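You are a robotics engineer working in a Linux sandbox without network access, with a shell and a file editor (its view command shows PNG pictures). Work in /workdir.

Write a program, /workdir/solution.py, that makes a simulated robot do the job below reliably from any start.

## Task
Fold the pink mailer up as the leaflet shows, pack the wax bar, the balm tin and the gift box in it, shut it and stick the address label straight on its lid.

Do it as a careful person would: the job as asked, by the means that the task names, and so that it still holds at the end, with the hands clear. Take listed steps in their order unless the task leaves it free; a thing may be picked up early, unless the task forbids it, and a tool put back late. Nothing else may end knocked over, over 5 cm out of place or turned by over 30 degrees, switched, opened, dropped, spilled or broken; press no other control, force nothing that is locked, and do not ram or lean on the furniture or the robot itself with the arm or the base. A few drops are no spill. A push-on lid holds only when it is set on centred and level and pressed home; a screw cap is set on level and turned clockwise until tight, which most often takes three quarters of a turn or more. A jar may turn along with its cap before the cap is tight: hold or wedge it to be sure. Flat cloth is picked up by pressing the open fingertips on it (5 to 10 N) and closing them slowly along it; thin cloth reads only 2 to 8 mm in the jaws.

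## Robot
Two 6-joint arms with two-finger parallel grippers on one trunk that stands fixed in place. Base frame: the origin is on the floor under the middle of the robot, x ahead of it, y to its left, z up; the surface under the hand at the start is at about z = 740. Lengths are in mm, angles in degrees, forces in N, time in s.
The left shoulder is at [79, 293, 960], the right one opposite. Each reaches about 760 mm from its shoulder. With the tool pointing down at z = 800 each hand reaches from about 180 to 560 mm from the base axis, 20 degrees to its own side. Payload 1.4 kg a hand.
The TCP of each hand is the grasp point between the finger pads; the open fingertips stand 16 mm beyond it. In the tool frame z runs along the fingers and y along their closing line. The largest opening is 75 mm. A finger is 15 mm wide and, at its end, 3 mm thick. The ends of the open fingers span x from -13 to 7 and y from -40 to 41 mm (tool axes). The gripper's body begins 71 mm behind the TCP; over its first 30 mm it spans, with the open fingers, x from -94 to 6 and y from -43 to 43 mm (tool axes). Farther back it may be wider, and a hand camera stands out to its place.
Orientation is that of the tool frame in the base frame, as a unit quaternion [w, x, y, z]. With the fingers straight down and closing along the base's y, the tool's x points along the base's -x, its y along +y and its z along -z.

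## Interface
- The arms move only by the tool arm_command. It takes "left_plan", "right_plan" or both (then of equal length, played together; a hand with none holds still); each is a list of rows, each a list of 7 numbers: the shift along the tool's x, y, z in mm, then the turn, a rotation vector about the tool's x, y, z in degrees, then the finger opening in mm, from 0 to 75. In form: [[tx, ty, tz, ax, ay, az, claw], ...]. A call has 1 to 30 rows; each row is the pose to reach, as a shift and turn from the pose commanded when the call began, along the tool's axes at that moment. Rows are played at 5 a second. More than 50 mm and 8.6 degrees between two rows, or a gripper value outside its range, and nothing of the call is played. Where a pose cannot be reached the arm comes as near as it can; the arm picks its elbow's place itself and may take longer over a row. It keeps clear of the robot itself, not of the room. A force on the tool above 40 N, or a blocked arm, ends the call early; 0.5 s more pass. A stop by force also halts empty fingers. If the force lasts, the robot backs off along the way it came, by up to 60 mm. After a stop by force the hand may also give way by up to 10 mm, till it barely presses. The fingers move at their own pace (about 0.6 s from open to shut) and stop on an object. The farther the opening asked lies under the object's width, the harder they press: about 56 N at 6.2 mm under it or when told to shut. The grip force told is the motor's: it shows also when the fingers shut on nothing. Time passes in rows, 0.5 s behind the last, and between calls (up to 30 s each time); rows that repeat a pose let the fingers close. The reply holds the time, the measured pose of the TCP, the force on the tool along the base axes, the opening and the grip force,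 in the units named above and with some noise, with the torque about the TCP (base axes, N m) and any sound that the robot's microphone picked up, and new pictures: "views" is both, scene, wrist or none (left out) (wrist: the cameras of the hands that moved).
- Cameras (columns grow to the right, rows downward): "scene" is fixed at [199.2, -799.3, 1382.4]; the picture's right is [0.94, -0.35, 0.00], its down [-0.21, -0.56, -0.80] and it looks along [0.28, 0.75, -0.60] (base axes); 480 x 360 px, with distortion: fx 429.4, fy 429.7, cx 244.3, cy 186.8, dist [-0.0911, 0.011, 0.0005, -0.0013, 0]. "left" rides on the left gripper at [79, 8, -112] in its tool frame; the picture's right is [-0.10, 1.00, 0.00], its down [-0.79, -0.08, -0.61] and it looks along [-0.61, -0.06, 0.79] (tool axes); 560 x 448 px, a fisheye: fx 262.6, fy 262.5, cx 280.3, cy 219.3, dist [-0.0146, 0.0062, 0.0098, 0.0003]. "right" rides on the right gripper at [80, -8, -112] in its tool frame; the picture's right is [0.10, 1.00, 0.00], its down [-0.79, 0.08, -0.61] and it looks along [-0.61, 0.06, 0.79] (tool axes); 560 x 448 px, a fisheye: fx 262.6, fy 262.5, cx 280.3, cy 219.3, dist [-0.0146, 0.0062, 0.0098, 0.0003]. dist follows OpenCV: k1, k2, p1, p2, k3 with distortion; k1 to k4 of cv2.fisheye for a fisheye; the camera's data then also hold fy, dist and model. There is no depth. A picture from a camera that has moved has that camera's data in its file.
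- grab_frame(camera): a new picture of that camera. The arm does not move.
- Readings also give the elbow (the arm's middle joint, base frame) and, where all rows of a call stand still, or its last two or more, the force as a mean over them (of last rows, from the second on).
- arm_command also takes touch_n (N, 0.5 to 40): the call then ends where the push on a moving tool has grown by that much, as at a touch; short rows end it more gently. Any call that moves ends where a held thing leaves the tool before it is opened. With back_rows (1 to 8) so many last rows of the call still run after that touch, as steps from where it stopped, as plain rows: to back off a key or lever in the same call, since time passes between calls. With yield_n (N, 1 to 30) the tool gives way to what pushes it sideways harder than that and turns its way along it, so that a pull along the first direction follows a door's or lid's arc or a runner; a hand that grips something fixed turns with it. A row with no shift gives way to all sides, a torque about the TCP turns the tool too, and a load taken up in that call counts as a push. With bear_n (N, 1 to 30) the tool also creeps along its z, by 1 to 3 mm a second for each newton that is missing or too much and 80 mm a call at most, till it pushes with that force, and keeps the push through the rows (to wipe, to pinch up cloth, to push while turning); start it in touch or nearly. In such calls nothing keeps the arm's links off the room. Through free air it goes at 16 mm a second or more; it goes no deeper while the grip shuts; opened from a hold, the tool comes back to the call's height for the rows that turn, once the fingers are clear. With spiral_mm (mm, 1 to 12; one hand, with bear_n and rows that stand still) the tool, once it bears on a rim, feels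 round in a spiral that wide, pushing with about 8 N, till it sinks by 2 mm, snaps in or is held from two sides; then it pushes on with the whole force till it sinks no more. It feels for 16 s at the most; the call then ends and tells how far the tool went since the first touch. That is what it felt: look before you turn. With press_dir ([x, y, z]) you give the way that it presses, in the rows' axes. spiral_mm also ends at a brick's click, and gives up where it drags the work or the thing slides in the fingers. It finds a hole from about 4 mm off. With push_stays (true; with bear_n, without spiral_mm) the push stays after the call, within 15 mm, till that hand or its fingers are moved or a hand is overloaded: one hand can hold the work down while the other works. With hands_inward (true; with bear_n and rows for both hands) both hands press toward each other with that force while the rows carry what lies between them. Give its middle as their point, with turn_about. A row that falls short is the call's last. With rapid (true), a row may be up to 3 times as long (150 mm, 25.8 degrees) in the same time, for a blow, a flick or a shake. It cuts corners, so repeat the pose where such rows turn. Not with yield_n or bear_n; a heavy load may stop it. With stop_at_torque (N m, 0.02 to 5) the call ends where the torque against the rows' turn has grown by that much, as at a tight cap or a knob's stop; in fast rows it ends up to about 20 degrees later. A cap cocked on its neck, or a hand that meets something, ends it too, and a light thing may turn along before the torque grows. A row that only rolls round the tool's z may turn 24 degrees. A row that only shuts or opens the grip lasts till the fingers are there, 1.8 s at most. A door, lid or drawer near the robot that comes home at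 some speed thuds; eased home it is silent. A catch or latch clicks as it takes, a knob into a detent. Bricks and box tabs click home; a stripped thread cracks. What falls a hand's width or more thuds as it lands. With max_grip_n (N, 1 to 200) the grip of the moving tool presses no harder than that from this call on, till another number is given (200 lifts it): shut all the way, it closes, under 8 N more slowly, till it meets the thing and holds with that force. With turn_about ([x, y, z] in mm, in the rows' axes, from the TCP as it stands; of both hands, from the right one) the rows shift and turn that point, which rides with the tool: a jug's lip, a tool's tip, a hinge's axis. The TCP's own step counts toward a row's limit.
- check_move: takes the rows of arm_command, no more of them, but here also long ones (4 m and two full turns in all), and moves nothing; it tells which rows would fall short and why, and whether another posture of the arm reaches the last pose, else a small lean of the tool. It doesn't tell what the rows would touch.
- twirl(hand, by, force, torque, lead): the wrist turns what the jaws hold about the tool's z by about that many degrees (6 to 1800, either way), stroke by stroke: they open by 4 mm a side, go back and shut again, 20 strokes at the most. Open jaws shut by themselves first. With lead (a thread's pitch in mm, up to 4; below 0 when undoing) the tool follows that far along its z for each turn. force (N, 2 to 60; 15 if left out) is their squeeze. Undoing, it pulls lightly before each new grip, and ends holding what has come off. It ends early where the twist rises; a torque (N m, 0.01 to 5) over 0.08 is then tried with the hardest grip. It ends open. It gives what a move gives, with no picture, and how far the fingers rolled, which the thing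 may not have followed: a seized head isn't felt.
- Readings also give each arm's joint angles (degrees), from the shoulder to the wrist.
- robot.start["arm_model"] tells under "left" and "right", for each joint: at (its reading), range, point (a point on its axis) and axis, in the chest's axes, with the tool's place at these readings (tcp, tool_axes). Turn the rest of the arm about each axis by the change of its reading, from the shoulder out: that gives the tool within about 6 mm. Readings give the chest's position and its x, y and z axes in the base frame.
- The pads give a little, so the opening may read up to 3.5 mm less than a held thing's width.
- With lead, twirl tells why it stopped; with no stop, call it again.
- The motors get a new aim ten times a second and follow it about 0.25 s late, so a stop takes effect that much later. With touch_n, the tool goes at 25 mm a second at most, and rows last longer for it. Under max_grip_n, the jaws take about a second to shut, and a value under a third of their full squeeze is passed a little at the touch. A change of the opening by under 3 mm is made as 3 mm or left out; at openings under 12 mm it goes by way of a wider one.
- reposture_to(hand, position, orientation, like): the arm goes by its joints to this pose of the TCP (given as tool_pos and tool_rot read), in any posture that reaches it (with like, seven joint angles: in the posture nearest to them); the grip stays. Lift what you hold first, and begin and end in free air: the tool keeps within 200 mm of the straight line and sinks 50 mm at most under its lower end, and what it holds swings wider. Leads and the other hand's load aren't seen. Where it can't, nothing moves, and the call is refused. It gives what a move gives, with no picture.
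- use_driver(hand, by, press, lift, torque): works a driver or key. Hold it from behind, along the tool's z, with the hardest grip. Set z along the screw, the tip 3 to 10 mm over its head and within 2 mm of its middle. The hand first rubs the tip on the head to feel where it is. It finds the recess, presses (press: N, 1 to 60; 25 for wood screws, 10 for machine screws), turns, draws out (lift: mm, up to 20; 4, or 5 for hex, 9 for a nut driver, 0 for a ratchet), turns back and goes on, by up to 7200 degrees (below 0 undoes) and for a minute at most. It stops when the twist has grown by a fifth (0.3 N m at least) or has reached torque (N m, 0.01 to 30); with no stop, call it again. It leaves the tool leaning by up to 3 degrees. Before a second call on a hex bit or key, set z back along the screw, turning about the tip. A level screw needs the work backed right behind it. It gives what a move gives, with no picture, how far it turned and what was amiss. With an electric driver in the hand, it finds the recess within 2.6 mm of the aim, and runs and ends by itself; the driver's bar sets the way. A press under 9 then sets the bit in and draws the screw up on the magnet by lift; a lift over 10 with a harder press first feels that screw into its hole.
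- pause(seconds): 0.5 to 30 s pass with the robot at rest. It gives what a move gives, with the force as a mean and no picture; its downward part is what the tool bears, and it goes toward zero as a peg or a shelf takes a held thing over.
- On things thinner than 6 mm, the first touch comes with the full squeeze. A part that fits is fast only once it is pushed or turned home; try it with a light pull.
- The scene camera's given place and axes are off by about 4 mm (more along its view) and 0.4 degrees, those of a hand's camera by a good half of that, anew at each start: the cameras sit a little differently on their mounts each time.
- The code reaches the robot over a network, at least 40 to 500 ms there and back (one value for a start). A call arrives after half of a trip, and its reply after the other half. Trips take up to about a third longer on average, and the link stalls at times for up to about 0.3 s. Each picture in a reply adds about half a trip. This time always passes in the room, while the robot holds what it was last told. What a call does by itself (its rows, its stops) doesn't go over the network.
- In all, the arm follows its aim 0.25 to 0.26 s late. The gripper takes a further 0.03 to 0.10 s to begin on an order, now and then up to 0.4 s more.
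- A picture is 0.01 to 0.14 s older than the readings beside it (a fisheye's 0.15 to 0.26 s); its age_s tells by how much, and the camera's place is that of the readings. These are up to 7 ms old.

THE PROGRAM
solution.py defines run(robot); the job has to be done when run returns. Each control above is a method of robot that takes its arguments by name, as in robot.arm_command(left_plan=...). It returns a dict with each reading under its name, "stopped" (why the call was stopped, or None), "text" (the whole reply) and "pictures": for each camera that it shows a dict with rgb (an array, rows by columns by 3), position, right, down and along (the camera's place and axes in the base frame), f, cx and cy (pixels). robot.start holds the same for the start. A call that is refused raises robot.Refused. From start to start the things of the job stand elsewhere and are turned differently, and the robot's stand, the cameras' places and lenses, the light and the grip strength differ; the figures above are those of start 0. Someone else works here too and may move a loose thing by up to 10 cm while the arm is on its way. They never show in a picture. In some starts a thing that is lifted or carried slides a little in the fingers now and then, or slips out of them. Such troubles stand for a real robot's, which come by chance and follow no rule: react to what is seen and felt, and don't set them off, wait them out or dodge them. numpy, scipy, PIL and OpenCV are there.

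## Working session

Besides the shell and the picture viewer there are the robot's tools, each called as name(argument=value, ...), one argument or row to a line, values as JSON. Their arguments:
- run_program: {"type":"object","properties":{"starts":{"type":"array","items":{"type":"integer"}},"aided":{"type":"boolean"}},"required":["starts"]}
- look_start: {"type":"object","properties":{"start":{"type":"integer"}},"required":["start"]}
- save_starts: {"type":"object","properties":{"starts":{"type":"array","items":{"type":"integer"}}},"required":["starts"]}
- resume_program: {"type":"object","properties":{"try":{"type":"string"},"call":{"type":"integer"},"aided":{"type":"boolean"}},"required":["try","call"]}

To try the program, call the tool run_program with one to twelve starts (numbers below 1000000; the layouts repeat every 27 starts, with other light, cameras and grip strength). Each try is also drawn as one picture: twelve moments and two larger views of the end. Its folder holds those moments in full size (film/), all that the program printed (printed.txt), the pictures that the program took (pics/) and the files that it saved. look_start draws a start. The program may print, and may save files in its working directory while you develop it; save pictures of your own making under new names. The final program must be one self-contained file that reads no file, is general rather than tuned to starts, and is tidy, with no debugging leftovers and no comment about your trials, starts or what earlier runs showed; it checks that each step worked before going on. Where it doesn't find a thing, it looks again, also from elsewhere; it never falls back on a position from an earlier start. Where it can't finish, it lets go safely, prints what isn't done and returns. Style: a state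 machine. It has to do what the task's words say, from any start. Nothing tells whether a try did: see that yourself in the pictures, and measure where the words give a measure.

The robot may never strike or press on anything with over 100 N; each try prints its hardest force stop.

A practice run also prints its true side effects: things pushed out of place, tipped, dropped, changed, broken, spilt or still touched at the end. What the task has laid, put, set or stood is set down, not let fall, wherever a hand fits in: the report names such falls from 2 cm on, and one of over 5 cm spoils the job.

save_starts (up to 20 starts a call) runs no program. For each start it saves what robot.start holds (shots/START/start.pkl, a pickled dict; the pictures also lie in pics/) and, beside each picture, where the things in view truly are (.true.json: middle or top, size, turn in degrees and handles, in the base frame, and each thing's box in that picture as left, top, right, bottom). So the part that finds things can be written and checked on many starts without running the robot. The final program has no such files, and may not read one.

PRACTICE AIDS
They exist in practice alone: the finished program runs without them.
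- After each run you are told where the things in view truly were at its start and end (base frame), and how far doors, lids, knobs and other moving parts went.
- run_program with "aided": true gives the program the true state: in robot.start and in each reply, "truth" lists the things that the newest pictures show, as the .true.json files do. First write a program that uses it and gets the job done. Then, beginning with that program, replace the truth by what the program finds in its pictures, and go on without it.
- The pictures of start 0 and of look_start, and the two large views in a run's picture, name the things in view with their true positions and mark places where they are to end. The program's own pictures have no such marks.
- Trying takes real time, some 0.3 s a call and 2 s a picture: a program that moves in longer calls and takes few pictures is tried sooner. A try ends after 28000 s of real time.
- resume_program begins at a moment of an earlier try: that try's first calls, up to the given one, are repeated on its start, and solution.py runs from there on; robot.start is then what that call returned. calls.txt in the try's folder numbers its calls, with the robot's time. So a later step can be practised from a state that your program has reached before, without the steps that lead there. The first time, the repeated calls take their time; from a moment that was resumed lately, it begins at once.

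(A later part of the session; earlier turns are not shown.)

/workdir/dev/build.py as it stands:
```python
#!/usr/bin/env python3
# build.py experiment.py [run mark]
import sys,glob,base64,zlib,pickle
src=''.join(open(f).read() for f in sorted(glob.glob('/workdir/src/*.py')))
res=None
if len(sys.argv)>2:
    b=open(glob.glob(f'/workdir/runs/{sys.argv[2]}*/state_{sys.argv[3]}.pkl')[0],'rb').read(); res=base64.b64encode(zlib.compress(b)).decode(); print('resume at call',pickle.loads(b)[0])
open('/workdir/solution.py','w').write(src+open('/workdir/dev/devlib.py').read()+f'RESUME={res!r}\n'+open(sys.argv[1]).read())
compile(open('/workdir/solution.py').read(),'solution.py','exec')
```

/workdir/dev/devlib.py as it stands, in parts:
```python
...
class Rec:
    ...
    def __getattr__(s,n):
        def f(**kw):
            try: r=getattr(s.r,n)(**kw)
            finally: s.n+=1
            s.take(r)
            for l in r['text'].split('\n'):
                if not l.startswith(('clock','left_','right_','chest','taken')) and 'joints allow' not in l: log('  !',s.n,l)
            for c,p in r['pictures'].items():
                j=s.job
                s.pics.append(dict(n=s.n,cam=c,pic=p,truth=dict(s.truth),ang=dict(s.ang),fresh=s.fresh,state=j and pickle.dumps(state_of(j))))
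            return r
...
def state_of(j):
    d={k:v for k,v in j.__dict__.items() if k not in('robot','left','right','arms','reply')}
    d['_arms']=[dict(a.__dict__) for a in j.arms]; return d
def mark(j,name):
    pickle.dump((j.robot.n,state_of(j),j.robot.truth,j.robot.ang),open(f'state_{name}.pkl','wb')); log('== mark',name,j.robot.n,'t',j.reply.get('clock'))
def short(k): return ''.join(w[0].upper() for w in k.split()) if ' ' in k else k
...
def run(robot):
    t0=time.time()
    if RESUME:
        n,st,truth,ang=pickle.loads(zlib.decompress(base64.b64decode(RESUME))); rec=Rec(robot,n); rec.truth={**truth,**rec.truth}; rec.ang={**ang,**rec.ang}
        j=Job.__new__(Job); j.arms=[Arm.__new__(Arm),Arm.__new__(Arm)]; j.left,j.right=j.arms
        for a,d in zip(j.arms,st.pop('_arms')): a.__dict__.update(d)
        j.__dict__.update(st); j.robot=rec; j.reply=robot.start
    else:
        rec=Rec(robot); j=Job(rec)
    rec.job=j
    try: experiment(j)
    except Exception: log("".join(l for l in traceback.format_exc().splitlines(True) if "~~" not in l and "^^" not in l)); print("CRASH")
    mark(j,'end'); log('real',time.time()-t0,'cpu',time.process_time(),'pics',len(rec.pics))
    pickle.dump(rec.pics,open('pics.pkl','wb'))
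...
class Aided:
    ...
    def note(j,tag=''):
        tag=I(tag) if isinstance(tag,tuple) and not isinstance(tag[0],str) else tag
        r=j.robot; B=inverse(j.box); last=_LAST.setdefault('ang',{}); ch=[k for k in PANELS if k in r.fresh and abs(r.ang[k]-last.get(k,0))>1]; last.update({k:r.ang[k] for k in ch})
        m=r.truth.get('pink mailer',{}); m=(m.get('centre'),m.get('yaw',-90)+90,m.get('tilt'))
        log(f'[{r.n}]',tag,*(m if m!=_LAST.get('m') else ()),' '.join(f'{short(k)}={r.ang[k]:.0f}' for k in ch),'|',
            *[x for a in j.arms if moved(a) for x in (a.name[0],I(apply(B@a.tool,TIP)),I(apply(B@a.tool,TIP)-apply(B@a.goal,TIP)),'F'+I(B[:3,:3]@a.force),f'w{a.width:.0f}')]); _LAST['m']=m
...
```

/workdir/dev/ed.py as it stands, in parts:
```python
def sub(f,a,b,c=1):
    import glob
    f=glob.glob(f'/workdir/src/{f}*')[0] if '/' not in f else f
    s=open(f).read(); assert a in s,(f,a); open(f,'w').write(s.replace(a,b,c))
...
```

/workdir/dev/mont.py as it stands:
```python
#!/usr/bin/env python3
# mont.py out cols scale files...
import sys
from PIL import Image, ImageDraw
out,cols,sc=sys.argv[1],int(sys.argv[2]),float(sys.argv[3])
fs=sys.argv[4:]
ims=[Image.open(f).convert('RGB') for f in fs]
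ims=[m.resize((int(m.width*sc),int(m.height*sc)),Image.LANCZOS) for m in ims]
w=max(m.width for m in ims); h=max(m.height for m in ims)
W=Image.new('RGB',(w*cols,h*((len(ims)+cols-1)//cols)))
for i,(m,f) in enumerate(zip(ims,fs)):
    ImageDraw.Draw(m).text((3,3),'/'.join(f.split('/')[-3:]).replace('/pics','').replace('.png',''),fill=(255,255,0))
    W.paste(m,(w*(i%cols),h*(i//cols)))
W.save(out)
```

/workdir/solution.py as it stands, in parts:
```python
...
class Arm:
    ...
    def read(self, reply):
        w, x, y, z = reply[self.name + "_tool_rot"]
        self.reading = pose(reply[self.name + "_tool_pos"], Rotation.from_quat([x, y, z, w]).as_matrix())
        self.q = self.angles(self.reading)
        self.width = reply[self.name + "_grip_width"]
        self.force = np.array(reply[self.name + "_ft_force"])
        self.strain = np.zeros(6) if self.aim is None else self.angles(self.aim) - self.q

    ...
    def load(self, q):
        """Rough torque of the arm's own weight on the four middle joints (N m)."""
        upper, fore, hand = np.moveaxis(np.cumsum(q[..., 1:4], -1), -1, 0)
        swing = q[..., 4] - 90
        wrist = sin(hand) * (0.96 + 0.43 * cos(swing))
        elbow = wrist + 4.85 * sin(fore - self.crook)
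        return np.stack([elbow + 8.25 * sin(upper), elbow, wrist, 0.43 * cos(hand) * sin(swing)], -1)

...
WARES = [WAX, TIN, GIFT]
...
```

```bash
cd /workdir && cat src/30_mailer.py src/35_room.py src/36_wares.py src/50_job.py
```

```text
# ---------------------------------------------------------------- the mailer
# Its frame lies on the table under the middle of its floor: x runs from the
# front wall to the lid, y to the left. Outlines are those of the flat blank.

CARD = 3.0
HALF_DEPTH, HALF_WIDTH, WALL = 56.5, 93.3, 65.0
LID_DEPTH, LID_HALF_WIDTH, EAR_AT, SIDE_FLAP = 109.1, 81.8, 90.0, 133.9
SIDES = {1: "left", -1: "right"}


def _panels():
    """name -> (parent, point on the crease, crease axis, outline)."""
    def whole(half):
        return half + [(x, -y) for x, y in half[::-1]]

    rim = HALF_DEPTH + WALL
    lip = rim + LID_DEPTH
    table = {
        "floor": (None, (0, 0), Z, whole([(-HALF_DEPTH, HALF_WIDTH), (HALF_DEPTH, HALF_WIDTH)])),
        "front": ("floor", (-HALF_DEPTH, 0), Y,
                  whole([(-111, 2.5), (-114, 8), (-rim, 10.5), (-rim, EAR_AT), (-HALF_DEPTH, EAR_AT)])),
        "back": ("floor", (HALF_DEPTH, 0), -Y, whole([(HALF_DEPTH, EAR_AT), (rim, EAR_AT)])),
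        "lid": ("back", (rim, 0), -Y, whole([(rim, LID_HALF_WIDTH), (lip, LID_HALF_WIDTH)])),
        "tuck": ("lid", (lip, 0), -Y, whole([(lip, 77.4), (270, 77.1), (279, 74.3), (286, 67), (289, 58)])),
    }
    ear = [(58.8, EAR_AT), (59.1, 137.9), (62.6, 141.7), (102.9, 141.7), (117.1, 117), (119.3, EAR_AT)]
    wing = [(123.6, LID_HALF_WIDTH), (124.8, 89), (128.8, 100), (137.3, 112.3), (150.3, 124.6),
            (169.8, 137.5), (204.1, 137.5), (223.7, LID_HALF_WIDTH)]
    for side, name in SIDES.items():
        for part, parent, outline in [
            ("front ear", "front", [(-x, y) for x, y in ear[::-1]]),
            ("back ear", "back", ear),
            ("wing", "lid", wing),
            ("outer", "floor", [(-57.8, HALF_WIDTH), (-57.8, 158.3), (57.8, 158.3), (57.8, HALF_WIDTH)]),
            ("top", name + " outer", [(-54, 158.3), (-53.8, 165.2), (53.8, 165.2), (54, 158.3)]),
            ("inner", name + " top", [(-53.8, 165.2), (-50.9, 227.2), (50.9, 227.2), (53.8, 165.2)]),
        ]:
            table[f"{name} {part}"] = (parent, (0, side * outline[0][1]), side * X,
                                       [(x, side * y) for x, y in outline][::side])
    return {name: (parent, np.r_[point, CARD / 2], axis, np.array([(x, y, CARD / 2) for x, y in outline]))
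            for name, (parent, point, axis, outline) in table.items()}


PANELS = _panels()


def inside(outline, points):
    """Which points lie within a flat outline."""
    x, y = points[..., 0], points[..., 1]
    result = np.zeros(x.shape, bool)
    for a, b in zip(outline, np.roll(outline, 1, 0)):
        if a[1] != b[1]:
            result ^= ((a[1] > y) != (b[1] > y)) & (x < a[0] + (y - a[1]) * (b[0] - a[0]) / (b[1] - a[1]))
    return result


def edge_samples(outline, spacing=4.0):
    """Points along a clockwise outline, each with its tangent and outward direction."""
    rows = []
    for a, b in zip(outline, np.roll(outline, -1, 0)):
        length, along = np.linalg.norm(b - a), unit(b - a)
        count = int(max(length - 3, 0) / spacing)
        rows += [(a + along * (length / 2 + (i - (count - 1) / 2) * spacing), along, np.cross(Z, along))
                 for i in range(count)]
    return np.array(rows)


def _blank_edge():
    samples = np.vstack([edge_samples(panel[3]) for panel in PANELS.values()])
    for gap in (2, 6):
        beyond = samples[:, 0] + gap * samples[:, 2]
        samples = samples[~np.any([inside(panel[3], beyond) for panel in PANELS.values()], 0)]
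    samples[:, 0, 2] = CARD
    return samples


BLANK_EDGE = _blank_edge()


def placed(frame, samples):
    """Edge samples carried to a pose: points, tangents, outward directions."""
    turned = samples @ frame[:3, :3].T
    return turned[:, 0] + frame[:3, 3], turned[:, 1], turned[:, 2]


def panel_poses(frame, angles):
    poses = {"floor": frame}
    for name, (parent, point, axis, _) in PANELS.items():
        if parent:
            poses[name] = poses[parent] @ turn(axis, angles.get(name, 0.0), point)
    return poses


def pink_mask(view):
    red, _, blue = np.moveaxis(view.rgb, -1, 0)
    return (cv2.GaussianBlur(view.pink, (0, 0), 0.8) > 0.065) & (red > blue) & (blue > 0.5 * red) & (red > 85)


def find_blank(views):
    """Rough pose of the flat blank, and the share of it that was seen."""
    cell, half = 5.0, 64
    xs, ys = np.arange(-200, 1050, cell), np.arange(-750, 750, cell)
    grid = np.stack([*np.meshgrid(xs, ys, indexing="ij"), np.full((len(xs), len(ys)), TABLE_Z)], -1)
    votes = np.zeros(grid.shape[:2], np.float32)
    for view in views:
        votes += sample(np.where(pink_mask(view), 1.0, -1.0 * (view.light > 85)), view.project(grid), 0)
    votes = np.clip(votes, -1, 1)
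    best = (-1.0, None)
    for yaw in np.arange(-180, 180, 3.0):
        shape = np.zeros((2 * half + 1, 2 * half + 1), np.float32)
        for panel in PANELS.values():
            corners = apply(turn(Z, yaw), panel[3])[:, 1::-1] / cell + half
            cv2.fillPoly(shape, [np.round(corners).astype(np.int32)], 1)
        _, score, _, (j, i) = cv2.minMaxLoc(cv2.matchTemplate(votes, shape, cv2.TM_CCORR))
        if score / shape.sum() > best[0]:
            best = score / shape.sum(), on_table(xs[i + half], ys[j + half], yaw)
    return best[::-1]


def pink_edges(view, points, along, outward, reach):
    """Where pink ends near each edge point: pixels, normals and which were found."""
    pixels, normals = edge_normals(view, points, along, outward)
    line = across(pixels, normals, reach)
    light = sample(view.light, line, 0)
    not_the_hand = light[:, 10:] > 0.55 * light[:, :-10]
    offset, height = strongest(fall(sample(view.pink, line)) * not_the_hand * (light[:, :-10] > 60))
    return pixels + normals * offset[:, None], normals, height > 0.055


def camera_over_blank(view, blank):
    """The camera's pose in the flat blank's frame, with a root of its information."""
    for reach in (36, 24, 12, 5, 3):
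        points, along, outward = placed(blank, BLANK_EDGE)
        pixels, normals, found = pink_edges(view, points, along, outward, reach)
        local = apply(inverse(view.pose), points[found])

        def misses(six):
            return ((view.lens(apply(inverse(nudge(six)), local)) - pixels[found]) * normals[found]).sum(1)

        six, information = settle(misses, np.zeros(6), 0, [4, 4, 4, 1.5, 1.5, 1.5], reach / 5)
        view.pose = view.pose @ nudge(six)
    if np.sum(np.abs(misses(six)) < 0.7) < 90:
        return None
    covariance = np.linalg.inv(information) + np.diag([0.4] * 3 + [0.1] * 3)**2
    return inverse(blank) @ view.pose, np.linalg.cholesky(np.linalg.inv(covariance)).T


def finger_edges(opening):
    """Edge samples of the fingers' outer sides, as the hand's camera sees them."""
    rows = [((5.8, 0, 15.2), Y, Z)] * 4 * int(opening < 2)
    for z in np.r_[11:-11:-3, -17:-43:-3]:
        y, slope = (5.28 - 0.18 * z, -0.18) if z > -13 else (2.3 - 0.42 * z, -0.42)
        rows += [((5.8, side * (y + opening / 2), z), (0, side * slope, 1), side * Y) for side in SIDES]
    return np.array(rows, float).transpose(1, 0, 2)


def mount_from_fingers(arm, views):
    """Shift of a hand's camera on its mount, from where the fingers show."""
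    x = mean = np.array([0, 0, 0, -2.07])        # the last is the overlap of shut fingers

    def edges(view, x):
        view.pose = pose(x[:3]) @ arm.mount
        return finger_edges(view.opening if view.opening > 2 else min(x[3], 0))

    def misses(x):
        parts = []
        for view, pixels, normals, found in seen:
            points = edges(view, x)[0]
            parts.append(((view.project(points) - pixels) * normals).sum(1)[found])
        return np.hstack(parts)

    for reach in (12, 8, 4, 3):
        seen = []
        for view in views:
            pixels, normals = edge_normals(view, *edges(view, x))
            offset, height = strongest(-fall(sample(view.light, across(pixels, normals, reach))))
            seen.append((view, pixels + normals * offset[:, None], normals, height > 35))
        x = settle(misses, x, mean, [2.5, 2.5, 2.5, 0.4], reach / 6)[0]
    return x[:3]


def calibrate_arms(arms, sights, mounts, blank):
    """Set the arms' errors from camera poses over the blank; gives its pose and the misfit."""
    size = len(Arm.ERROR_MEAN)

    def misses(x):
        frame = blank @ shift(x[-3], x[-2]) @ turn(Z, x[-1])
        parts = []
        for arm, errors in zip(arms, x[:-3].reshape(-1, size)):
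            arm.errors = errors
            parts.append((errors[15:18] - mounts[arm]) / 0.5)
        for view, camera, root in sights:
            expected = view.arm.true_pose(view.q, view.slack) @ view.arm.true_mount
            parts.append(root @ difference(frame @ camera, expected))
        return np.hstack(parts)

    mean = np.r_[Arm.ERROR_MEAN, Arm.ERROR_MEAN, 0, 0, 0]
    spread = np.r_[Arm.ERROR_SPREAD, Arm.ERROR_SPREAD, 50, 50, 20]
    x = settle(misses, mean, mean, spread, 1000, 2)[0]
    x = settle(misses, x, mean, spread, 4, 2)[0]
    return blank @ shift(x[-3], x[-2]) @ turn(Z, x[-1]), np.sqrt(np.mean(misses(x)**2))


# ---------------------------------------------------------------- keeping clear

class Solid:
    """A convex body: the planes of its faces, and points along its edges."""

    def __init__(self, corners, spacing=6.0):
        hull = ConvexHull(np.asarray(corners, float))
        self.corners = hull.points[hull.vertices]
        self.planes = np.unique(hull.equations.round(5), axis=0)
        on = np.abs(self.corners @ self.planes[:, :3].T + self.planes[:, 3]) < 0.02
        self.points = np.vstack([np.linspace(a, b, 2 + int(np.linalg.norm(b - a) / spacing))
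                                 for (a, on_a), (b, on_b) in itertools.combinations(zip(self.corners, on), 2)
                                 if np.sum(on_a & on_b) > 1])
        self.middle = (self.corners.min(0) + self.corners.max(0)) / 2
        self.radius = np.linalg.norm(self.corners - self.middle, axis=1).max()

    def depth(self, points):
        """About how far points lie outside; below zero they are inside."""
        return (points @ self.planes[:, :3].T + self.planes[:, 3]).max(-1)


def block(xs, ys, zs, spacing=8.0):
    return Solid(list(itertools.product(xs, ys, zs)), spacing)


def rod(a, b, radius):
    axis = unit(np.subtract(b, a))
    u = unit(np.cross(axis, Y if abs(axis[1]) < 0.9 else X))
    return Solid([np.add(end, radius * (cos(t) * u + sin(t) * np.cross(axis, u)))
                  for end in (a, b) for t in range(0, 360, 36)], 15.0)


def gap(first, second, enough=30.0):
    """Smallest distance between two sets of placed solids, and the names of the nearest two."""
    best, names = (enough, None, None), list(second)
    middles = np.reshape([apply(at, solid.middle) for solid, at in second.values()], (-1, 3))
    radii = [solid.radius for solid, _ in second.values()]
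    for name, (a, at_a) in first.items():
        back = inverse(at_a)
        for i in np.flatnonzero(a.depth(apply(back, middles)) - radii < best[0]):
            b, b_in_a = second[names[i]][0], back @ second[names[i]][1]
            distance = min(a.depth(apply(b_in_a, b.points)).min(), b.depth(apply(inverse(b_in_a), a.points)).min())
            if distance < best[0]:
                best = (distance, name, names[i])
    return best


def _finger(side, *sections):
    return Solid([(x, side * y, z) for z, far, thick in sections for x in (far, 7) for y in (0, thick)], 4.0)


FINGER_ENDS = {side: _finger(side, (15.5, -6, 2.6), (-13, -30, 7.6)) for side in SIDES}
FINGER_ROOTS = {side: _finger(side, (-13, -30, 7.6), (-41, -60, 19.5), (-53, -75, 24.6), (-68, -75, 24.6))
                for side in SIDES}
HAND_BODY = {
    "knuckles": block((-92, -70), (-43, 43), (-68, -52)),
    "plate": block((-94, 10), (-43, 43), (-85, -68)),
    "motor": rod((-44, 0, -85), (-44, 0, -195), 30),
    "camera": Solid([(x, y, z) for x, low, high, half in [(-20, -135, -115, 10), (70, -135, -100, 20), (97, -135, -108, 20)]
                     for y in (-half, half) for z in (low, high)], 8.0),
}
WRIST_LINK = rod((0, 0, -105), (0, 0, 0), 32)
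WRIST_MOTOR = rod((0, 0, 0), (0, 0, 88), 30)
FOREARM = rod((0, 0, -252), (0, 0, 0), 30)
PLATFORM = {"platform": (block((-100, 158), (-420, 420), (795, 852), 20.0), pose())}
TABLE = {"table": (block((-500, 1500), (-1500, 1500), (0, TABLE_Z), 5000.0), pose())}
BOARDS = {name: Solid(np.vstack([panel[3] - CARD / 2 * Z, panel[3] + CARD / 2 * Z])) for name, panel in PANELS.items()}
ELBOW_ROOM = {side: Solid([(x, side * y, z) for x, y, z in [        # what a hand needs to raise a side flap
    (-70, 100, 0), (-70, 235, 0), (30, 238, 0), (60, 227, 0), (60, 100, 0), (-70, 272, 30),
    (-100, 100, 82), (-100, 314, 82), (20, 314, 82), (90, 245, 82), (90, 100, 82)]], 12.0) for side in SIDES}
EAR_ROOM = Solid([(x, y, z) for x in (30, 118) for y, z in ((-100, 0), (-155, 0), (-192, 30), (-228, 82), (-100, 82))], 12.0)


def pointing(at, direction):
    across = unit(np.cross(direction, (0.01, 0.02, 1)))
    return pose(at, np.transpose([across, np.cross(unit(direction), across), unit(direction)]))


def arm_solids(arm, tool, opening):
    solids = {name: (solid, tool) for name, solid in HAND_BODY.items()}
    solids["camera"] = HAND_BODY["camera"], tool @ shift(y=8 * arm.side)
    for side in SIDES:
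        finger = tool @ shift(y=side * opening / 2)
        solids[f"tip {side}"], solids[f"finger {side}"] = (FINGER_ENDS[side], finger), (FINGER_ROOTS[side], finger)
    solids.update({name: (solid, tool @ at) for name, (solid, at) in arm.held.items()})
    _, elbow, bend, wrist = arm.chain(arm.angles(tool))[1]
    solids["wrist"] = WRIST_LINK, pointing(wrist, wrist - bend)
    solids["wrist motor"] = WRIST_MOTOR, pointing(wrist, np.cross(wrist - bend, np.cross(Z, wrist - arm.base)))
    solids["forearm"] = FOREARM, pointing(bend, bend - elbow)
    return solids


def mailer_solids(frame, angles):
    return {name: (BOARDS[name], at) for name, at in panel_poses(frame, angles).items()}



# ---------------------------------------------------------------- the wares and the label
# A ware's frame lies under its middle. That of the label lies at its middle,
# with x running from its free end into the feeder.

TRAY_Z, FEEDER_Z = TABLE_Z + 4, TABLE_Z + 75
LABEL_HALF = np.array([45.0, 30.0, 0.0])
TRAY = block((-140, 140), (-65, 65), (0, 9))
FEEDER = block((-21, 97), (-60, 60), (-75, -1))


class Ware:
    """A thing to pack. The fingers close along its y; place and yaw are given in the mailer's frame."""

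    def __init__(self, name, size, symmetry, pitch, short, place, yaw):
        self.name, self.size, self.symmetry = name, np.array(size, float), symmetry
        self.pitch, self.short, self.place, self.yaw = pitch, short, place, yaw
        self.solid = block(*np.outer(size[:2], (-0.5, 0.5)), (0, size[2]))

    def __hash__(self): return hash(self.name)  # DEV
    def __eq__(self, other): return self.name == other.name  # DEV


WAX = Ware("wax bar", (75, 45, 18), 180, 25, 2, 0, 0)
TIN = Ware("balm tin", (52, 52, 19), 10, 10, 2, 49.5, -90)
GIFT = Ware("gift box", (52, 52, 18), 90, 23, 9, -49.5, -90)
WARES = [WAX, TIN, GIFT]

# ---------------------------------------------------------------- the job

class Base(Careful):

    def rest_pose(self, arm):
        return hand_pose((330, arm.side * 400, 930), arm.side * 10, 10)

    def find_mailer(self):
        views = [View(self.robot.start["pictures"]["scene"])]
        for arm in sorted(self.arms, key=lambda arm: arm.side * arm.reading[1, 3]):
            self.reposture(arm, hand_pose((310, arm.side * 170, 950), -arm.side * 35, 5))
        views += [self.look(arm) for arm in self.arms]
        self.box, share = find_blank(views)
        log('blank', self.box[:3, 3], heading(self.box), share)

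    def calibrate(self):
        sights, mounts = [], {}
        for arm, other in (self.arms, self.arms[::-1]):
            views = []
            for i, (x, y, z, yaw, pitch, lean) in enumerate([
                    (-40, 130, 130, -30, 0, 0), (-80, 20, 110, 15, 20, -20), (-30, -20, 70, -45, 5, 10),
                    (60, 30, 120, -110, 25, 20), (130, 90, 80, -130, 0, 25), (40, 60, 60, -60, 35, -5),
                    (-100, 60, 70, -20, -10, -10), (10, 150, 70, -85, 15, 0)]):
                s = arm.side
                tool = hand_pose(self.box[:3, 3] + (x, s * y, z), s * yaw, pitch, s * lean)
                tool = self.reachable(arm, tool)
                self.swing({arm: tool, other: self.rest_pose(other)}, {arm: 0 if i % 3 == 2 else 75})
                view = self.look(arm)
                views.append(view)
                fit = camera_over_blank(view, self.box)
                if fit:
                    sights.append((view, *fit))
            arm.mount = arm.mount @ nudge(np.mean([difference(arm.mount, view.told_mount) for view in views], 0))
            mounts[arm] = mount_from_fingers(arm, views)
            self.move(arm, shift(z=70) @ arm.goal)
        self.box, misfit = calibrate_arms(self.arms, sights, mounts, self.box)
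        log('calibrated', len(sights), misfit, self.box[:3, 3], heading(self.box))
        for arm in self.arms:
            log(arm.errors, mounts[arm])


    def hand(self, *where, **how):
        """A hand's pose, given in the mailer's frame."""
        return self.box @ hand_pose(*where, **how)

    def inspect(self, *arms, unsure=()):
        """Take free hands to where they overlook the mailer, and see how it stands."""
        for arm in arms:
            lookout = self.reachable(arm, self.hand((-25, arm.side * 150, 175), -arm.side * 65, 45))
            if np.abs(difference(arm.goal, lookout)).max() > 15:
                self.reach(arm, lookout, 75)
        self.track(unsure)

    def set_wares(self):
        line = self.wares[GIFT][:2, 3] - self.wares[TIN][:2, 3]
        self.things["tray"] = TRAY, on_table(*self.wares[WAX][:2, 3], atan2(line[1], line[0]))
        self.things.update({ware.name: (ware.solid, at) for ware, at in self.wares.items()})

    def is_packed(self, ware):
        return np.all(np.abs(apply(inverse(self.box), self.wares[ware][:3, 3])) < (45, 75, 30))
```

```bash
cd /workdir && cat dev/dry.py dev/lib.py dev/ed.py dev/last.sh; tail -n 12 runs/052_start5/log.txt | cut -c1-250 | head -8; grep -h calibrated runs/052*/log.txt
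```

```text
# dry.py exp.py [x y yaw]...: kinematic run with clearances
exec(open('/workdir/dev/lib.py').read())
class Aided:
    reply={}; clicks=0
    def observe(j,*a,**k): j.note('seen '+k.get('tag',''))
    def note(j,tag=''):
        w=j.worst
        old=j.__dict__.setdefault('told',set()); new={(k,round(v[0]/2),*v[1:-1]):f'{k} {v[0]:.0f} '+'/'.join(map(str,v[1:])) for k,v in w.items() if v[0]<LIM[k]}
        if set(new)-old: print(f'{str(tag):16s}','; '.join(t for k,t in new.items() if k not in old))
        old|=set(new)
        j.worst={}
    def check(j,angles=(),tag=''):
        S={a:arm_solids(a,a.goal,a.opening) for a in j.arms}; M=mailer_solids(j.box,j.angles)
        def up(k,v):
            if v[0]<j.worst.get(k,(99,))[0]: j.worst[k]=(*v,tag)
        up('hands',gap(*S.values()))
        for a,s in S.items():
            n=a.name[0]; q=a.wanted; e=np.r_[np.minimum(q-a.limits[:,0],a.limits[:,1]-q),q[2]-a.crook-14]; up('joint',(e.min(),n,e.argmin()))
            up('room',(*gap({k:v for k,v in s.items() if 'tip' not in k},{**PLATFORM,**TABLE,**j.things}),n))
            up('card',(*gap({k:v for k,v in s.items() if 'tip' not in k and 'finger' not in k},M),n))
            up('finger',(*gap({k:v for k,v in s.items() if 'tip' in k or 'finger' in k},{k:v for k,v in M.items() if k not in angles and k not in j.touch.get(a,()) and v[1][2,2]<.999}),n))
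    def together(j,ways,stride=20.,twist=5.,**o):
        for i,stops in enumerate(zip(*ways.values())):
            stops=[s if isinstance(s,Stop) else Stop(s) for s in stops]; st=[(a.goal,a.opening) for a in ways]; a0=dict(j.angles); an={k:v for s in stops for k,v in s.angles.items()}
            for a,s in zip(ways,stops): j.touch[a]=list(s.angles)
            n=max(max(np.linalg.norm(d[:3])/20,np.linalg.norm(d[3:])/10,1) for (g,_),s in zip(st,stops) for d in [difference(g,s.tool)])
            for p in steps(0,1,1/n):
                for a,s,(g,w) in zip(ways,stops,st):
                    a.q=a.wanted=a.motor_angles(between(g,s.tool,p)); a.width=a.opening=w if s.opening is None else w+(s.opening-w)*p; a.push=np.array(s.push,float)
                for k,v in an.items(): j.angles[k]=a0.get(k,0)+(v-a0.get(k,0))*p
                j.check(an,f'{i}')
    def drive(j,plans,openings=None,pushes=None,**o):
        for a,w in (openings or {}).items(): a.width=a.opening=np.atleast_1d(w)[-1]
        for i in range(max([len(r) for r in plans.values()],default=0))[::-3][::-1]:
            for a,r in plans.items(): a.q=a.wanted=r[i]; j.touch[a]=()
            j.check(tag='swing')
    def roomiest(j,arm,way,*ch):
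        try: b=super().roomiest(arm,way,*ch)
        except Trouble:
            for c in list(itertools.product(*ch))[:12]: print('   ',c,why(j,arm,way(*c)))
            raise
        w=why(j,arm,way(*b)); nm=way.__qualname__.split('.')[1]
        if (w and w[0][0]<8) or (nm!='reach' and b!=tuple(c[0] for c in ch)): print('   ',nm,b,w)
        return b
    def true_at(j,name): return on_table(*{'wax bar':(500,320,-90,744),'balm tin':(410,315,0,744),'gift box':(600,325,0,744),'address label':(439,-390,-100,815)}[name])
    def look(j,a): pass
    def call(j,*a,**k): return dict(text='',stopped=None)
    def reposture(j,a,t): a.q=a.wanted=a.motor_angles(t)
def mark(j,n): j.note('mark '+n)
def show(j,tag='',pic=None): j.note(tag)
Arm.learn_friction=lambda *a:None
LIM=dict(hands=15,joint=8,room=10,card=8,finger=3); VERB=0; DRY=1; log=lambda *a:None
exec(open(sys.argv[1]).read())
lay=pickle.load(open('/workdir/dev/layouts.pkl','rb'))
def one(s):
    import io,contextlib; o=io.StringIO()
    with contextlib.redirect_stdout(o):
        print('=====',s); T=lay[s]; g=lambda n,z=740:on_table(*T[n]['centre'][:2],T[n]['yaw']+90,z)
        n,st,truth,ang=pickle.load(open('/workdir/runs/018_start13/state_cal.pkl','rb')); st=load_state(pickle.dumps(st))
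        j=Job.__new__(Job); j.__dict__.update(st); j.left,j.right=j.arms; j.box=g('pink mailer'); j.worst={}; j.touch={}; j.things={}; j.angles={}
        tray=g('order tray',744) if 'order tray' in T else on_table(j.box[0,3]+70,j.box[1,3]+340,0,744)
        j.TRUE={'wax bar':tray@turn(Z,90),'balm tin':tray@shift(-88),'gift box':tray@shift(88),'address label':g('address label',815)@turn(Z,-90)}
        for a in j.arms: a.strain*=0
        try: experiment(j); j.note('end')
        except Trouble as e: print('TROUBLE',e)
    return o.getvalue()
Aided.true_at=lambda j,n:j.TRUE[n]
import multiprocessing as mp
with mp.get_context('fork').Pool() as p: print(''.join(p.map(one,[int(x) for x in sys.argv[2:]] or [13])))
import glob,pickle,sys
exec(''.join(open(f).read() for f in sorted(glob.glob('/workdir/src/*.py'))))
np.set_printoptions(precision=1,suppress=True,linewidth=200)
log=print
def load_state(b):
    st=pickle.loads(b); arms=[Arm.__new__(Arm),Arm.__new__(Arm)]
    for a,d in zip(arms,st.pop('_arms')): a.__dict__.update(d)
    st['arms']=arms; return st
def pics(run): return pickle.load(open(glob.glob(f'/workdir/runs/{run}*/pics.pkl')[0],'rb'))
def view_of(p):
    st=load_state(p['state']); v=View(p['pic'])
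    if p['cam']!='scene':
        a=st['arms'][p['cam']=='right']; v.pose=a.tool@a.true_mount; v.arm=a; v.opening=a.width; v.q=a.q; v.slack=a.slack
    return v,st
def draw_solids(im,v,solids,col,s=1):
    for n,(so,at) in solids.items():
        p=apply(at,so.points); k=apply(inverse(v.pose),p)[:,2]>5
        if k.sum()<3: continue
        h=cv2.convexHull(((v.project(p[k])+.5)*s-.5).astype(np.float32)); cv2.polylines(im,[np.round(h).astype(np.int32)],True,col,1,cv2.LINE_AA)
def bright(v,s=1,g=.6): return cv2.resize((255*(v.rgb/255)**g).astype(np.uint8),None,fx=s,fy=s,interpolation=cv2.INTER_CUBIC)
def save(ims,cols=3,f='/workdir/v/a.png'):
    h=max(i.shape[0] for i in ims); w=max(i.shape[1] for i in ims); W=np.zeros((h*-(-len(ims)//cols),w*min(cols,len(ims)),3),np.uint8)
    for k,i in enumerate(ims): W[h*(k//cols):h*(k//cols)+i.shape[0],w*(k%cols):w*(k%cols)+i.shape[1]]=i
    cv2.imwrite(f,W[...,::-1])
def why(j,arm,stops):
    an=dict(j.angles); op=arm.opening; o=j.other(arm); out=[]
    for i,s in enumerate(stops):
        an.update(s.angles); op=op if s.opening is None else s.opening; S=arm_solids(arm,s.tool,op); M=mailer_solids(j.box,an); F={k:S.pop(k) for k in list(S) if k[:3] in('tip','fin')}
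        q=arm.motor_angles(s.tool); e=np.r_[np.minimum(q-arm.limits[:,0],arm.limits[:,1]-q),q[2]-arm.crook-14]
        g1=gap({**S,**F},{**{'o '+k:v for k,v in arm_solids(o,o.goal,o.opening).items()},**PLATFORM}); g2=gap(S,{**M,**TABLE,**j.things}); g3=gap(F,{**{k:v for k,v in M.items() if k not in s.angles and apply(v[1],v[0].middle)[2]>745},**j.things})
        out+=[(round(3*(e.min()-3)),'joint',int(e.argmin()),i),(round(g1[0]-8),*g1[1:],i),(round(g2[0]),*g2[1:],i),(round(g3[0]+6),*g3[1:],i)]
    seen={}
    for x in sorted(out,key=lambda x:x[0]): seen.setdefault(x[1:3],x)
    return [x for x in seen.values() if x[0]<12][:3]
Arm.held={}
Arm.holding=False
def sub(f,a,b,c=1):
    import glob
    f=glob.glob(f'/workdir/src/{f}*')[0] if '/' not in f else f
    s=open(f).read(); assert a in s,(f,a); open(f,'w').write(s.replace(a,b,c))
def between(f,a,b,new):
    import glob
    f=glob.glob(f'/workdir/src/{f}*')[0] if '/' not in f else f
    s=open(f).read(); i=s.index(a); k=s.index(b,i) if b else len(s); open(f,'w').write(s[:i]+new+s[k:])
#!/bin/bash
# last.sh [npics cols scale]
d=$(ls -d /workdir/runs/* | tail -1); grep -v "^roomiest.* 1[12]\.[0-9]*$" $d/log.txt | cut -c1-230
[ -n "$1" ] && python3 /workdir/dev/mont.py /workdir/v/a.png ${2:-3} ${3:-1} $(ls $d/pics/*.png | tail -$1)
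  File "solution.py", line 1932, in experiment
    nxt=getattr(j,name)(); j.state=name=nxt and nxt.__name__; mark(j,str(name))
  File "solution.py", line 1601, in finding_the_other_things
    self.find_label()
  File "solution.py", line 1911, in find_label
    j.reach(j.right,j.reachable(j.right,hand_pose(c+(0,0,170),0,15)),75); j.look(j.right); j.confirm_label(None)
  File "solution.py", line 763, in look
    view = View(self.robot.grab_frame(camera=arm.name)["pictures"][arm.name])
calibrated 16 0.89 [353.  -96.8 740. ] 17.14
calibrated 16 1.05 [429.7 -46.1 740. ] 15.48
calibrated 15 0.97 [407.3 -10.7 740. ] -12.95
calibrated 16 1.05 [423.   48.1 740. ] 13.91
calibrated 16 0.9 [ 425.6 -121.2  740. ] -18.23
calibrated 16 0.88 [377.2  26.3 740. ] 24.13
```

```bash
cd /workdir && cat src/40_motion.py src/45_plan.py
```

```text
# ---------------------------------------------------------------- moving

class Trouble(Exception):
    """A step did not go as it should."""


class Slipped(Trouble):
    """What the hand carried has left it."""


class Stop:
    """A place on a hand's way: its pose, its opening and the force that its fingertips exert."""

    def __init__(self, tool, opening=None, push=(0, 0, 0), angles=None):
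        self.tool, self.opening, self.push, self.angles = tool, opening, push, angles or {}


def between(first, last, part):
    """The pose part of the way along the fingertips' straight line."""
    return first @ pose(TIP) @ nudge(difference(first @ pose(TIP), last @ pose(TIP)) * part) @ pose(-TIP)


def eased(run):
    """The rows after the first of a run (rows by arms by values), slowed down toward its end."""
    sizes = np.abs(np.diff(run[..., :6], axis=0) / [1, 1, 1, 2, 2, 2]).max((1, 2)) + 1e-3
    left, rows = np.r_[np.cumsum(sizes[::-1])[::-1], 0], np.arange(len(run))
    marks = [float(rows[-1])]
    while marks[-1] > 1e-6:
        way = np.interp(marks[-1], rows, left)
        marks.append(max(marks[-1] - 1, np.interp(-(way + 0.15 + np.sqrt(1.2 * way)), -left, rows)))
    return np.apply_along_axis(lambda values: np.interp(marks[-2::-1], rows, values), 0, run)


class Hands:
    """Moves both arms to true poses and takes pictures."""

    def __init__(self, robot):
        self.robot = robot
        self.left, self.right = self.arms = [Arm(name, robot.start) for name in ("left", "right")]
        self.reply = robot.start
        self.clicks = 0

    def call(self, control, **arguments):
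        self.reply = getattr(self.robot, control)(**arguments)
        for arm in self.arms:
            arm.read(self.reply)
        self.clicks += sum(line.count("click") for line in self.reply["text"].splitlines() if line.startswith("heard"))
        return self.reply

    def look(self, arm):
        view = View(self.robot.grab_frame(camera=arm.name)["pictures"][arm.name])
        view.arm, view.q, view.slack, view.opening = arm, arm.q, arm.slack, arm.width
        view.told_mount = inverse(arm.reading) @ view.pose
        view.pose = arm.tool @ arm.true_mount
        return view

    def set_aim(self, arm, aim):
        """Give the motors an aim outright; after this it is known exactly."""
        arm.aim = aim
        x, y, z, w = Rotation.from_matrix(aim[:3, :3]).as_quat().tolist()
        self.call("reposture_to", hand=arm.name, position=aim[:3, 3].tolist(),
                  orientation=[w, x, y, z], like=np.insert(arm.angles(aim), 2, 0).tolist())

    def reposture(self, arm, tool):
        arm.wanted, arm.sense, arm.push = arm.motor_angles(tool), np.zeros(6), np.zeros(3)
        self.set_aim(arm, arm.chain(arm.wanted)[0])

    def drive(self, plans, openings=None, pushes=None, **options):
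        """Play runs of motor angles, openings and forces, five a second."""
        openings = {arm: np.atleast_1d(run) for arm, run in (openings or {}).items()}
        pushes = {arm: np.atleast_2d(run) for arm, run in (pushes or {}).items()}
        count = max(len(run) for runs in (plans, openings, pushes) for run in runs.values())

        def padded(run):
            return np.asarray(run, float)[np.minimum(np.arange(count), len(run) - 1)]

        tracks = {}
        for arm in {**plans, **openings, **pushes}:
            q = np.clip(padded(plans.get(arm, [arm.wanted])), arm.limits[:, 0] + 3, arm.limits[:, 1] - 3)
            tracks[arm] = ([arm.aim, *arm.aims(q, padded(pushes.get(arm, [arm.push])))],
                           padded(openings.get(arm, [arm.opening])))
        rows = []
        for i in range(count):
            sixes = {arm: difference(aims[i], aims[i + 1]) for arm, (aims, _) in tracks.items()}
            size = max(max(np.linalg.norm(s[:3]) / 48, np.linalg.norm(s[3:]) / 8, 1e-6) for s in sixes.values())
            rows += [{arm: (aims[i] @ nudge(sixes[arm] * part), widths[i]) for arm, (aims, widths) in tracks.items()}
                     for part in steps(0, 1, 1 / size)]
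        while rows:
            turns = [max(np.linalg.norm(difference(arm.aim, row[arm][0])[3:]) for arm in row) for row in rows[:30]]
            count = np.sum(np.maximum.accumulate(turns) < 160)
            part, rows = rows[:count], rows[count:]
            arguments = {arm.name + "_plan": [[*difference(arm.aim, row[arm][0]).tolist(), float(row[arm][1])]
                                              for row in part] for arm in tracks}
            for arm in tracks:
                arm.aim, arm.opening = part[-1][arm]
            reply = self.call("arm_command", **arguments, **options)
            why = reply["stopped"] or ("out of reach" if "short by" in reply["text"] else "")
            slipped = "left the tool" in why
            if slipped and not any(arm.held for arm in tracks):      # a fold gave way between the fingers
                done = int(re.search(r"\d+", why + " 30").group())
                for arm in tracks:
                    self.set_aim(arm, part[:done][-1][arm][0])
                rows = part[min(done, len(part) - 1):] + rows
            elif why:
                for arm in tracks:
                    self.reposture(arm, arm.tool)
                raise (Slipped if slipped else Trouble)(f"the arm was stopped: {why}")

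    def play(self, runs, **options):
        """Play rows of motor angles, opening and force for each arm, with a gentle end."""
        rows = eased(np.stack([[np.r_[arm.wanted, arm.opening, arm.push], *run] for arm, run in runs.items()], 1))
        self.drive(*[{arm: rows[:, i, part] for i, arm in enumerate(runs)} for part in (slice(6), 6, slice(7, 10))],
                   **options)

    def together(self, ways, stride=20.0, twist=5.0, **options):
        """Take hands along straight lines through their stops, in step with each other."""
        runs = {arm: [] for arm in ways}
        last = {arm: (arm.goal, np.r_[arm.opening, arm.push]) for arm in ways}
        for stops in zip(*ways.values()):
            stops = [stop if isinstance(stop, Stop) else Stop(stop) for stop in stops]
            sixes = [difference(last[arm][0] @ pose(TIP), stop.tool @ pose(TIP)) for arm, stop in zip(ways, stops)]
            size = max(max(np.linalg.norm(six[:3]) / stride, np.linalg.norm(six[3:]) / twist, 1) for six in sixes)
            for arm, stop in zip(ways, stops):
                tool, rest = last[arm]
                last[arm] = stop.tool, np.r_[rest[0] if stop.opening is None else stop.opening, stop.push]
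                parts = steps(0, 1, 1 / size)
                angles = arm.motor_angles(np.array([between(tool, stop.tool, part) for part in parts]))
                runs[arm] += list(np.c_[angles, rest + np.outer(parts, last[arm][1] - rest)])
        self.play(runs, **options)

    def move(self, arm, *stops, **options):
        self.together({arm: stops}, **options)

    def swing(self, targets, openings=None):
        """Take hands to poses through free air, by the joints."""
        changes = {arm: arm.motor_angles(tool) - arm.wanted for arm, tool in targets.items()}
        size = np.abs(np.array([*changes.values()]) / [4, 4, 5, 6, 6, 7]).max() + 1e-6
        self.play({arm: [np.r_[arm.wanted + change * part, (openings or {}).get(arm, arm.opening), 0, 0, 0]
                         for part in steps(0, 1, 1 / size)] for arm, change in changes.items()})
        for arm, change in changes.items():
            arm.learn_friction(np.abs(change) > 4)

    def press(self, arm, force):
        """Build up a force on what the fingertips touch."""
        self.drive({}, pushes={arm: np.linspace(arm.push, force, 4)[1:]})

    def insist(self, arms, direction, most, tolerance=2.0):
        """Push harder along a direction until the fingertips have got there; gives what is still missing."""
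        for attempt in range(6):
            missing = {arm: (apply(arm.goal, TIP) - apply(arm.tool, TIP)) @ direction for arm in arms}
            more = {arm: min(way / (direction @ arm.compliance() @ direction), most - arm.push @ direction, 3)
                    for arm, way in missing.items() if way > tolerance}
            if max(more.values(), default=0) < 0.2 or attempt == 5:
                return max(missing.values())
            self.drive({}, pushes={arm: arm.push + np.outer(steps(0, force, 1), direction) for arm, force in more.items()})

    def steer(self, ways, **options):
        """Take hands from stop to stop, and make up by force for what their fingertips fall short."""
        extra = {arm: np.zeros(3) for arm in ways}
        for stops in zip(*ways.values()):
            self.together({arm: [Stop(stop.tool, stop.opening, stop.push + extra[arm], stop.angles)]
                           for arm, stop in zip(ways, stops)}, stride=3, **options)
            self.note(('steer', *[arm.push.round(1).tolist() for arm in ways]))
            for arm in ways:
                extra[arm] += 0.7 * np.linalg.solve(arm.compliance(), apply(arm.goal, TIP) - apply(arm.tool, TIP))
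                extra[arm] *= min(1, 4 / (np.linalg.norm(extra[arm]) + 1e-9))

    def grip(self, arm, opening, **options):
        self.drive({}, {arm: [opening] * 2}, **options)


class Careful(Hands):
    """Chooses among ways by how clear they keep of the room, the mailer and the other arm."""

    AMPLE = 12.0

    def __init__(self, robot):
        super().__init__(robot)
        self.box = None         # the mailer's frame
        self.angles = {}        # its folds
        self.things = {}        # placed solids of what else is on the table

    def other(self, arm):
        return self.left if arm is self.right else self.right

    def leeway(self, arm, stops, beat=-np.inf):
        """The least room (mm) at any of the stops; the search ends once it is down to `beat`."""
        other, least = self.other(arm), self.AMPLE
        for margin in arm.margin([stop.tool for stop in stops]):
            least = min(least, 3 * (margin - 3))
        partner = arm_solids(other, other.goal, other.opening)
        opening, angles = arm.opening, dict(self.angles)
        for stop in stops:
            if least <= beat:
                break
            opening = opening if stop.opening is None else stop.opening
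            angles.update(stop.angles)
            solids, boards = arm_solids(arm, stop.tool, opening), mailer_solids(self.box, angles)
            fingers = {name: solids.pop(name) for name in list(solids) if name.startswith(("tip", "finger"))}
            standing = {name: board for name, board in boards.items()
                        if name not in stop.angles and apply(board[1], board[0].middle)[2] > TABLE_Z + 5}
            least = gap({**solids, **fingers}, {**partner, **PLATFORM}, least + 8)[0] - 8
            least = gap(solids, {**boards, **TABLE, **self.things}, least)[0]
            least = gap(fingers, {**standing, **self.things}, least - 6)[0] + 6
        return least

    def roomiest(self, arm, way, *choices):
        """The choices, preferred ones first, for which way(*choice) leaves the most room."""
        best, most = None, -np.inf
        for choice in itertools.product(*choices):
            room = self.leeway(arm, way(*choice), most + 1)
            if room > most + 1:
                best, most = choice, room
        if most < -5:
            raise Trouble(f"there is no room for the {arm.name} hand")
        return best

    def reach(self, arm, tool, opening=None):
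        """Bring a free hand to a pose, by a detour where the direct way is tight."""
        opening = arm.opening if opening is None else opening

        def corners(rise, back, out):
            aside = shift(-back, arm.side * out, rise)
            return [self.reachable(arm, aside @ end) for end in (arm.goal, tool) if rise or back or out] + [tool]

        def way(*detour):
            qs = [arm.wanted, *arm.motor_angles(np.array(corners(*detour)))]
            return [Stop(arm.true_pose(a + (b - a) * part), opening) for a, b in zip(qs, qs[1:])
                    for part in steps(0, 1, 1 / (np.abs((b - a) / [4, 5, 6, 8, 10, 15]).max() + 1e-6))]

        for corner in corners(*self.roomiest(arm, way, (0, 60, 130), (0, 60), (0, 80))):
            self.swing({arm: corner}, {arm: opening})

    def reachable(self, arm, tool, about=TIP, margin=8.0):
        """The pose, with the fingers swung away from the shoulder as far as the reach asks."""
        point = apply(tool, about)
        axis = unit(np.cross(point - arm.base, Z))
        options = np.array([turn(axis, angle, point) @ tool for angle in range(0, 60, 2)])
        return options[np.argmax(np.minimum(arm.margin(options), margin))]
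```

```bash
cd /workdir && cat > dev/pk.py <<'E'
import io,pickle
def _reg():
    r={k:v for k,v in globals().items() if isinstance(v,(Solid,Ware))}; r.update({w.name:w.solid for w in WARES}); return r
def dumps(x):
    f=io.BytesIO(); ids={id(v):k for k,v in _reg().items()}
    class P(pickle.Pickler):
        def persistent_id(s,o): return ids.get(id(o))
    P(f).dump(x); return f.getvalue()
def loads(b):
    class U(pickle.Unpickler):
        def persistent_load(s,k): return _reg()[k]
    return U(io.BytesIO(b)).load()
E
python3 - <<'E'
import sys; sys.path.insert(0,'/workdir/dev')
from ed import *
sub('/workdir/dev/devlib.py',"pickle.dumps(state_of(j))","dumps(state_of(j))")
sub('/workdir/dev/devlib.py',"pickle.dump((j.robot.n,state_of(j),j.robot.truth,j.robot.ang),open(f'state_{name}.pkl','wb'))","open(f'state_{name}.pkl','wb').write(dumps((j.robot.n,state_of(j),j.robot.truth,j.robot.ang)))")
sub('/workdir/dev/devlib.py',"pickle.loads(zlib","loads(zlib")
sub('/workdir/dev/lib.py',"np.set_printoptions","exec(open('/workdir/dev/pk.py').read())\nnp.set_printoptions")
sub('/workdir/dev/lib.py',"st=pickle.loads(b)","st=loads(b)")
sub('/workdir/dev/build.py',"src+open('/workdir/dev/devlib.py')","src+open('/workdir/dev/pk.py').read()+open('/workdir/dev/devlib.py')")
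sub('/workdir/dev/build.py',"print('resume at call',pickle.loads(b)[0])","import io; U=type('U',(pickle.Unpickler,),dict(persistent_load=lambda s,k:k)); print('resume at call',U(io.BytesIO(b)).load()[0])")
sub('/workdir/dev/dry.py',"def mark(j,n): j.note('mark '+n)","def mark(j,n): j.note('mark '+n); loads(dumps({k:v for k,v in j.__dict__.items() if k in('things','wares')}))")
E
python3 dev/build.py exp/full.py && cd /tmp && python3 - <<'E'
import runpy
g=runpy.run_path('/workdir/solution.py')
x={'a':{g['WAX']:1},'t':(g['TRAY'],g['TIN'].solid,g['FEEDER'])}
print(g['loads'](g['dumps'](x)))
E
```

```text
{'a': {<<run_path>.Ware object at 0x7fd572e806e0>: 1}, 't': (<<run_path>.Solid object at 0x7fd573673e70>, <<run_path>.Solid object at 0x7fd573673700>, <<run_path>.Solid object at 0x7fd573673ee0>)}
```

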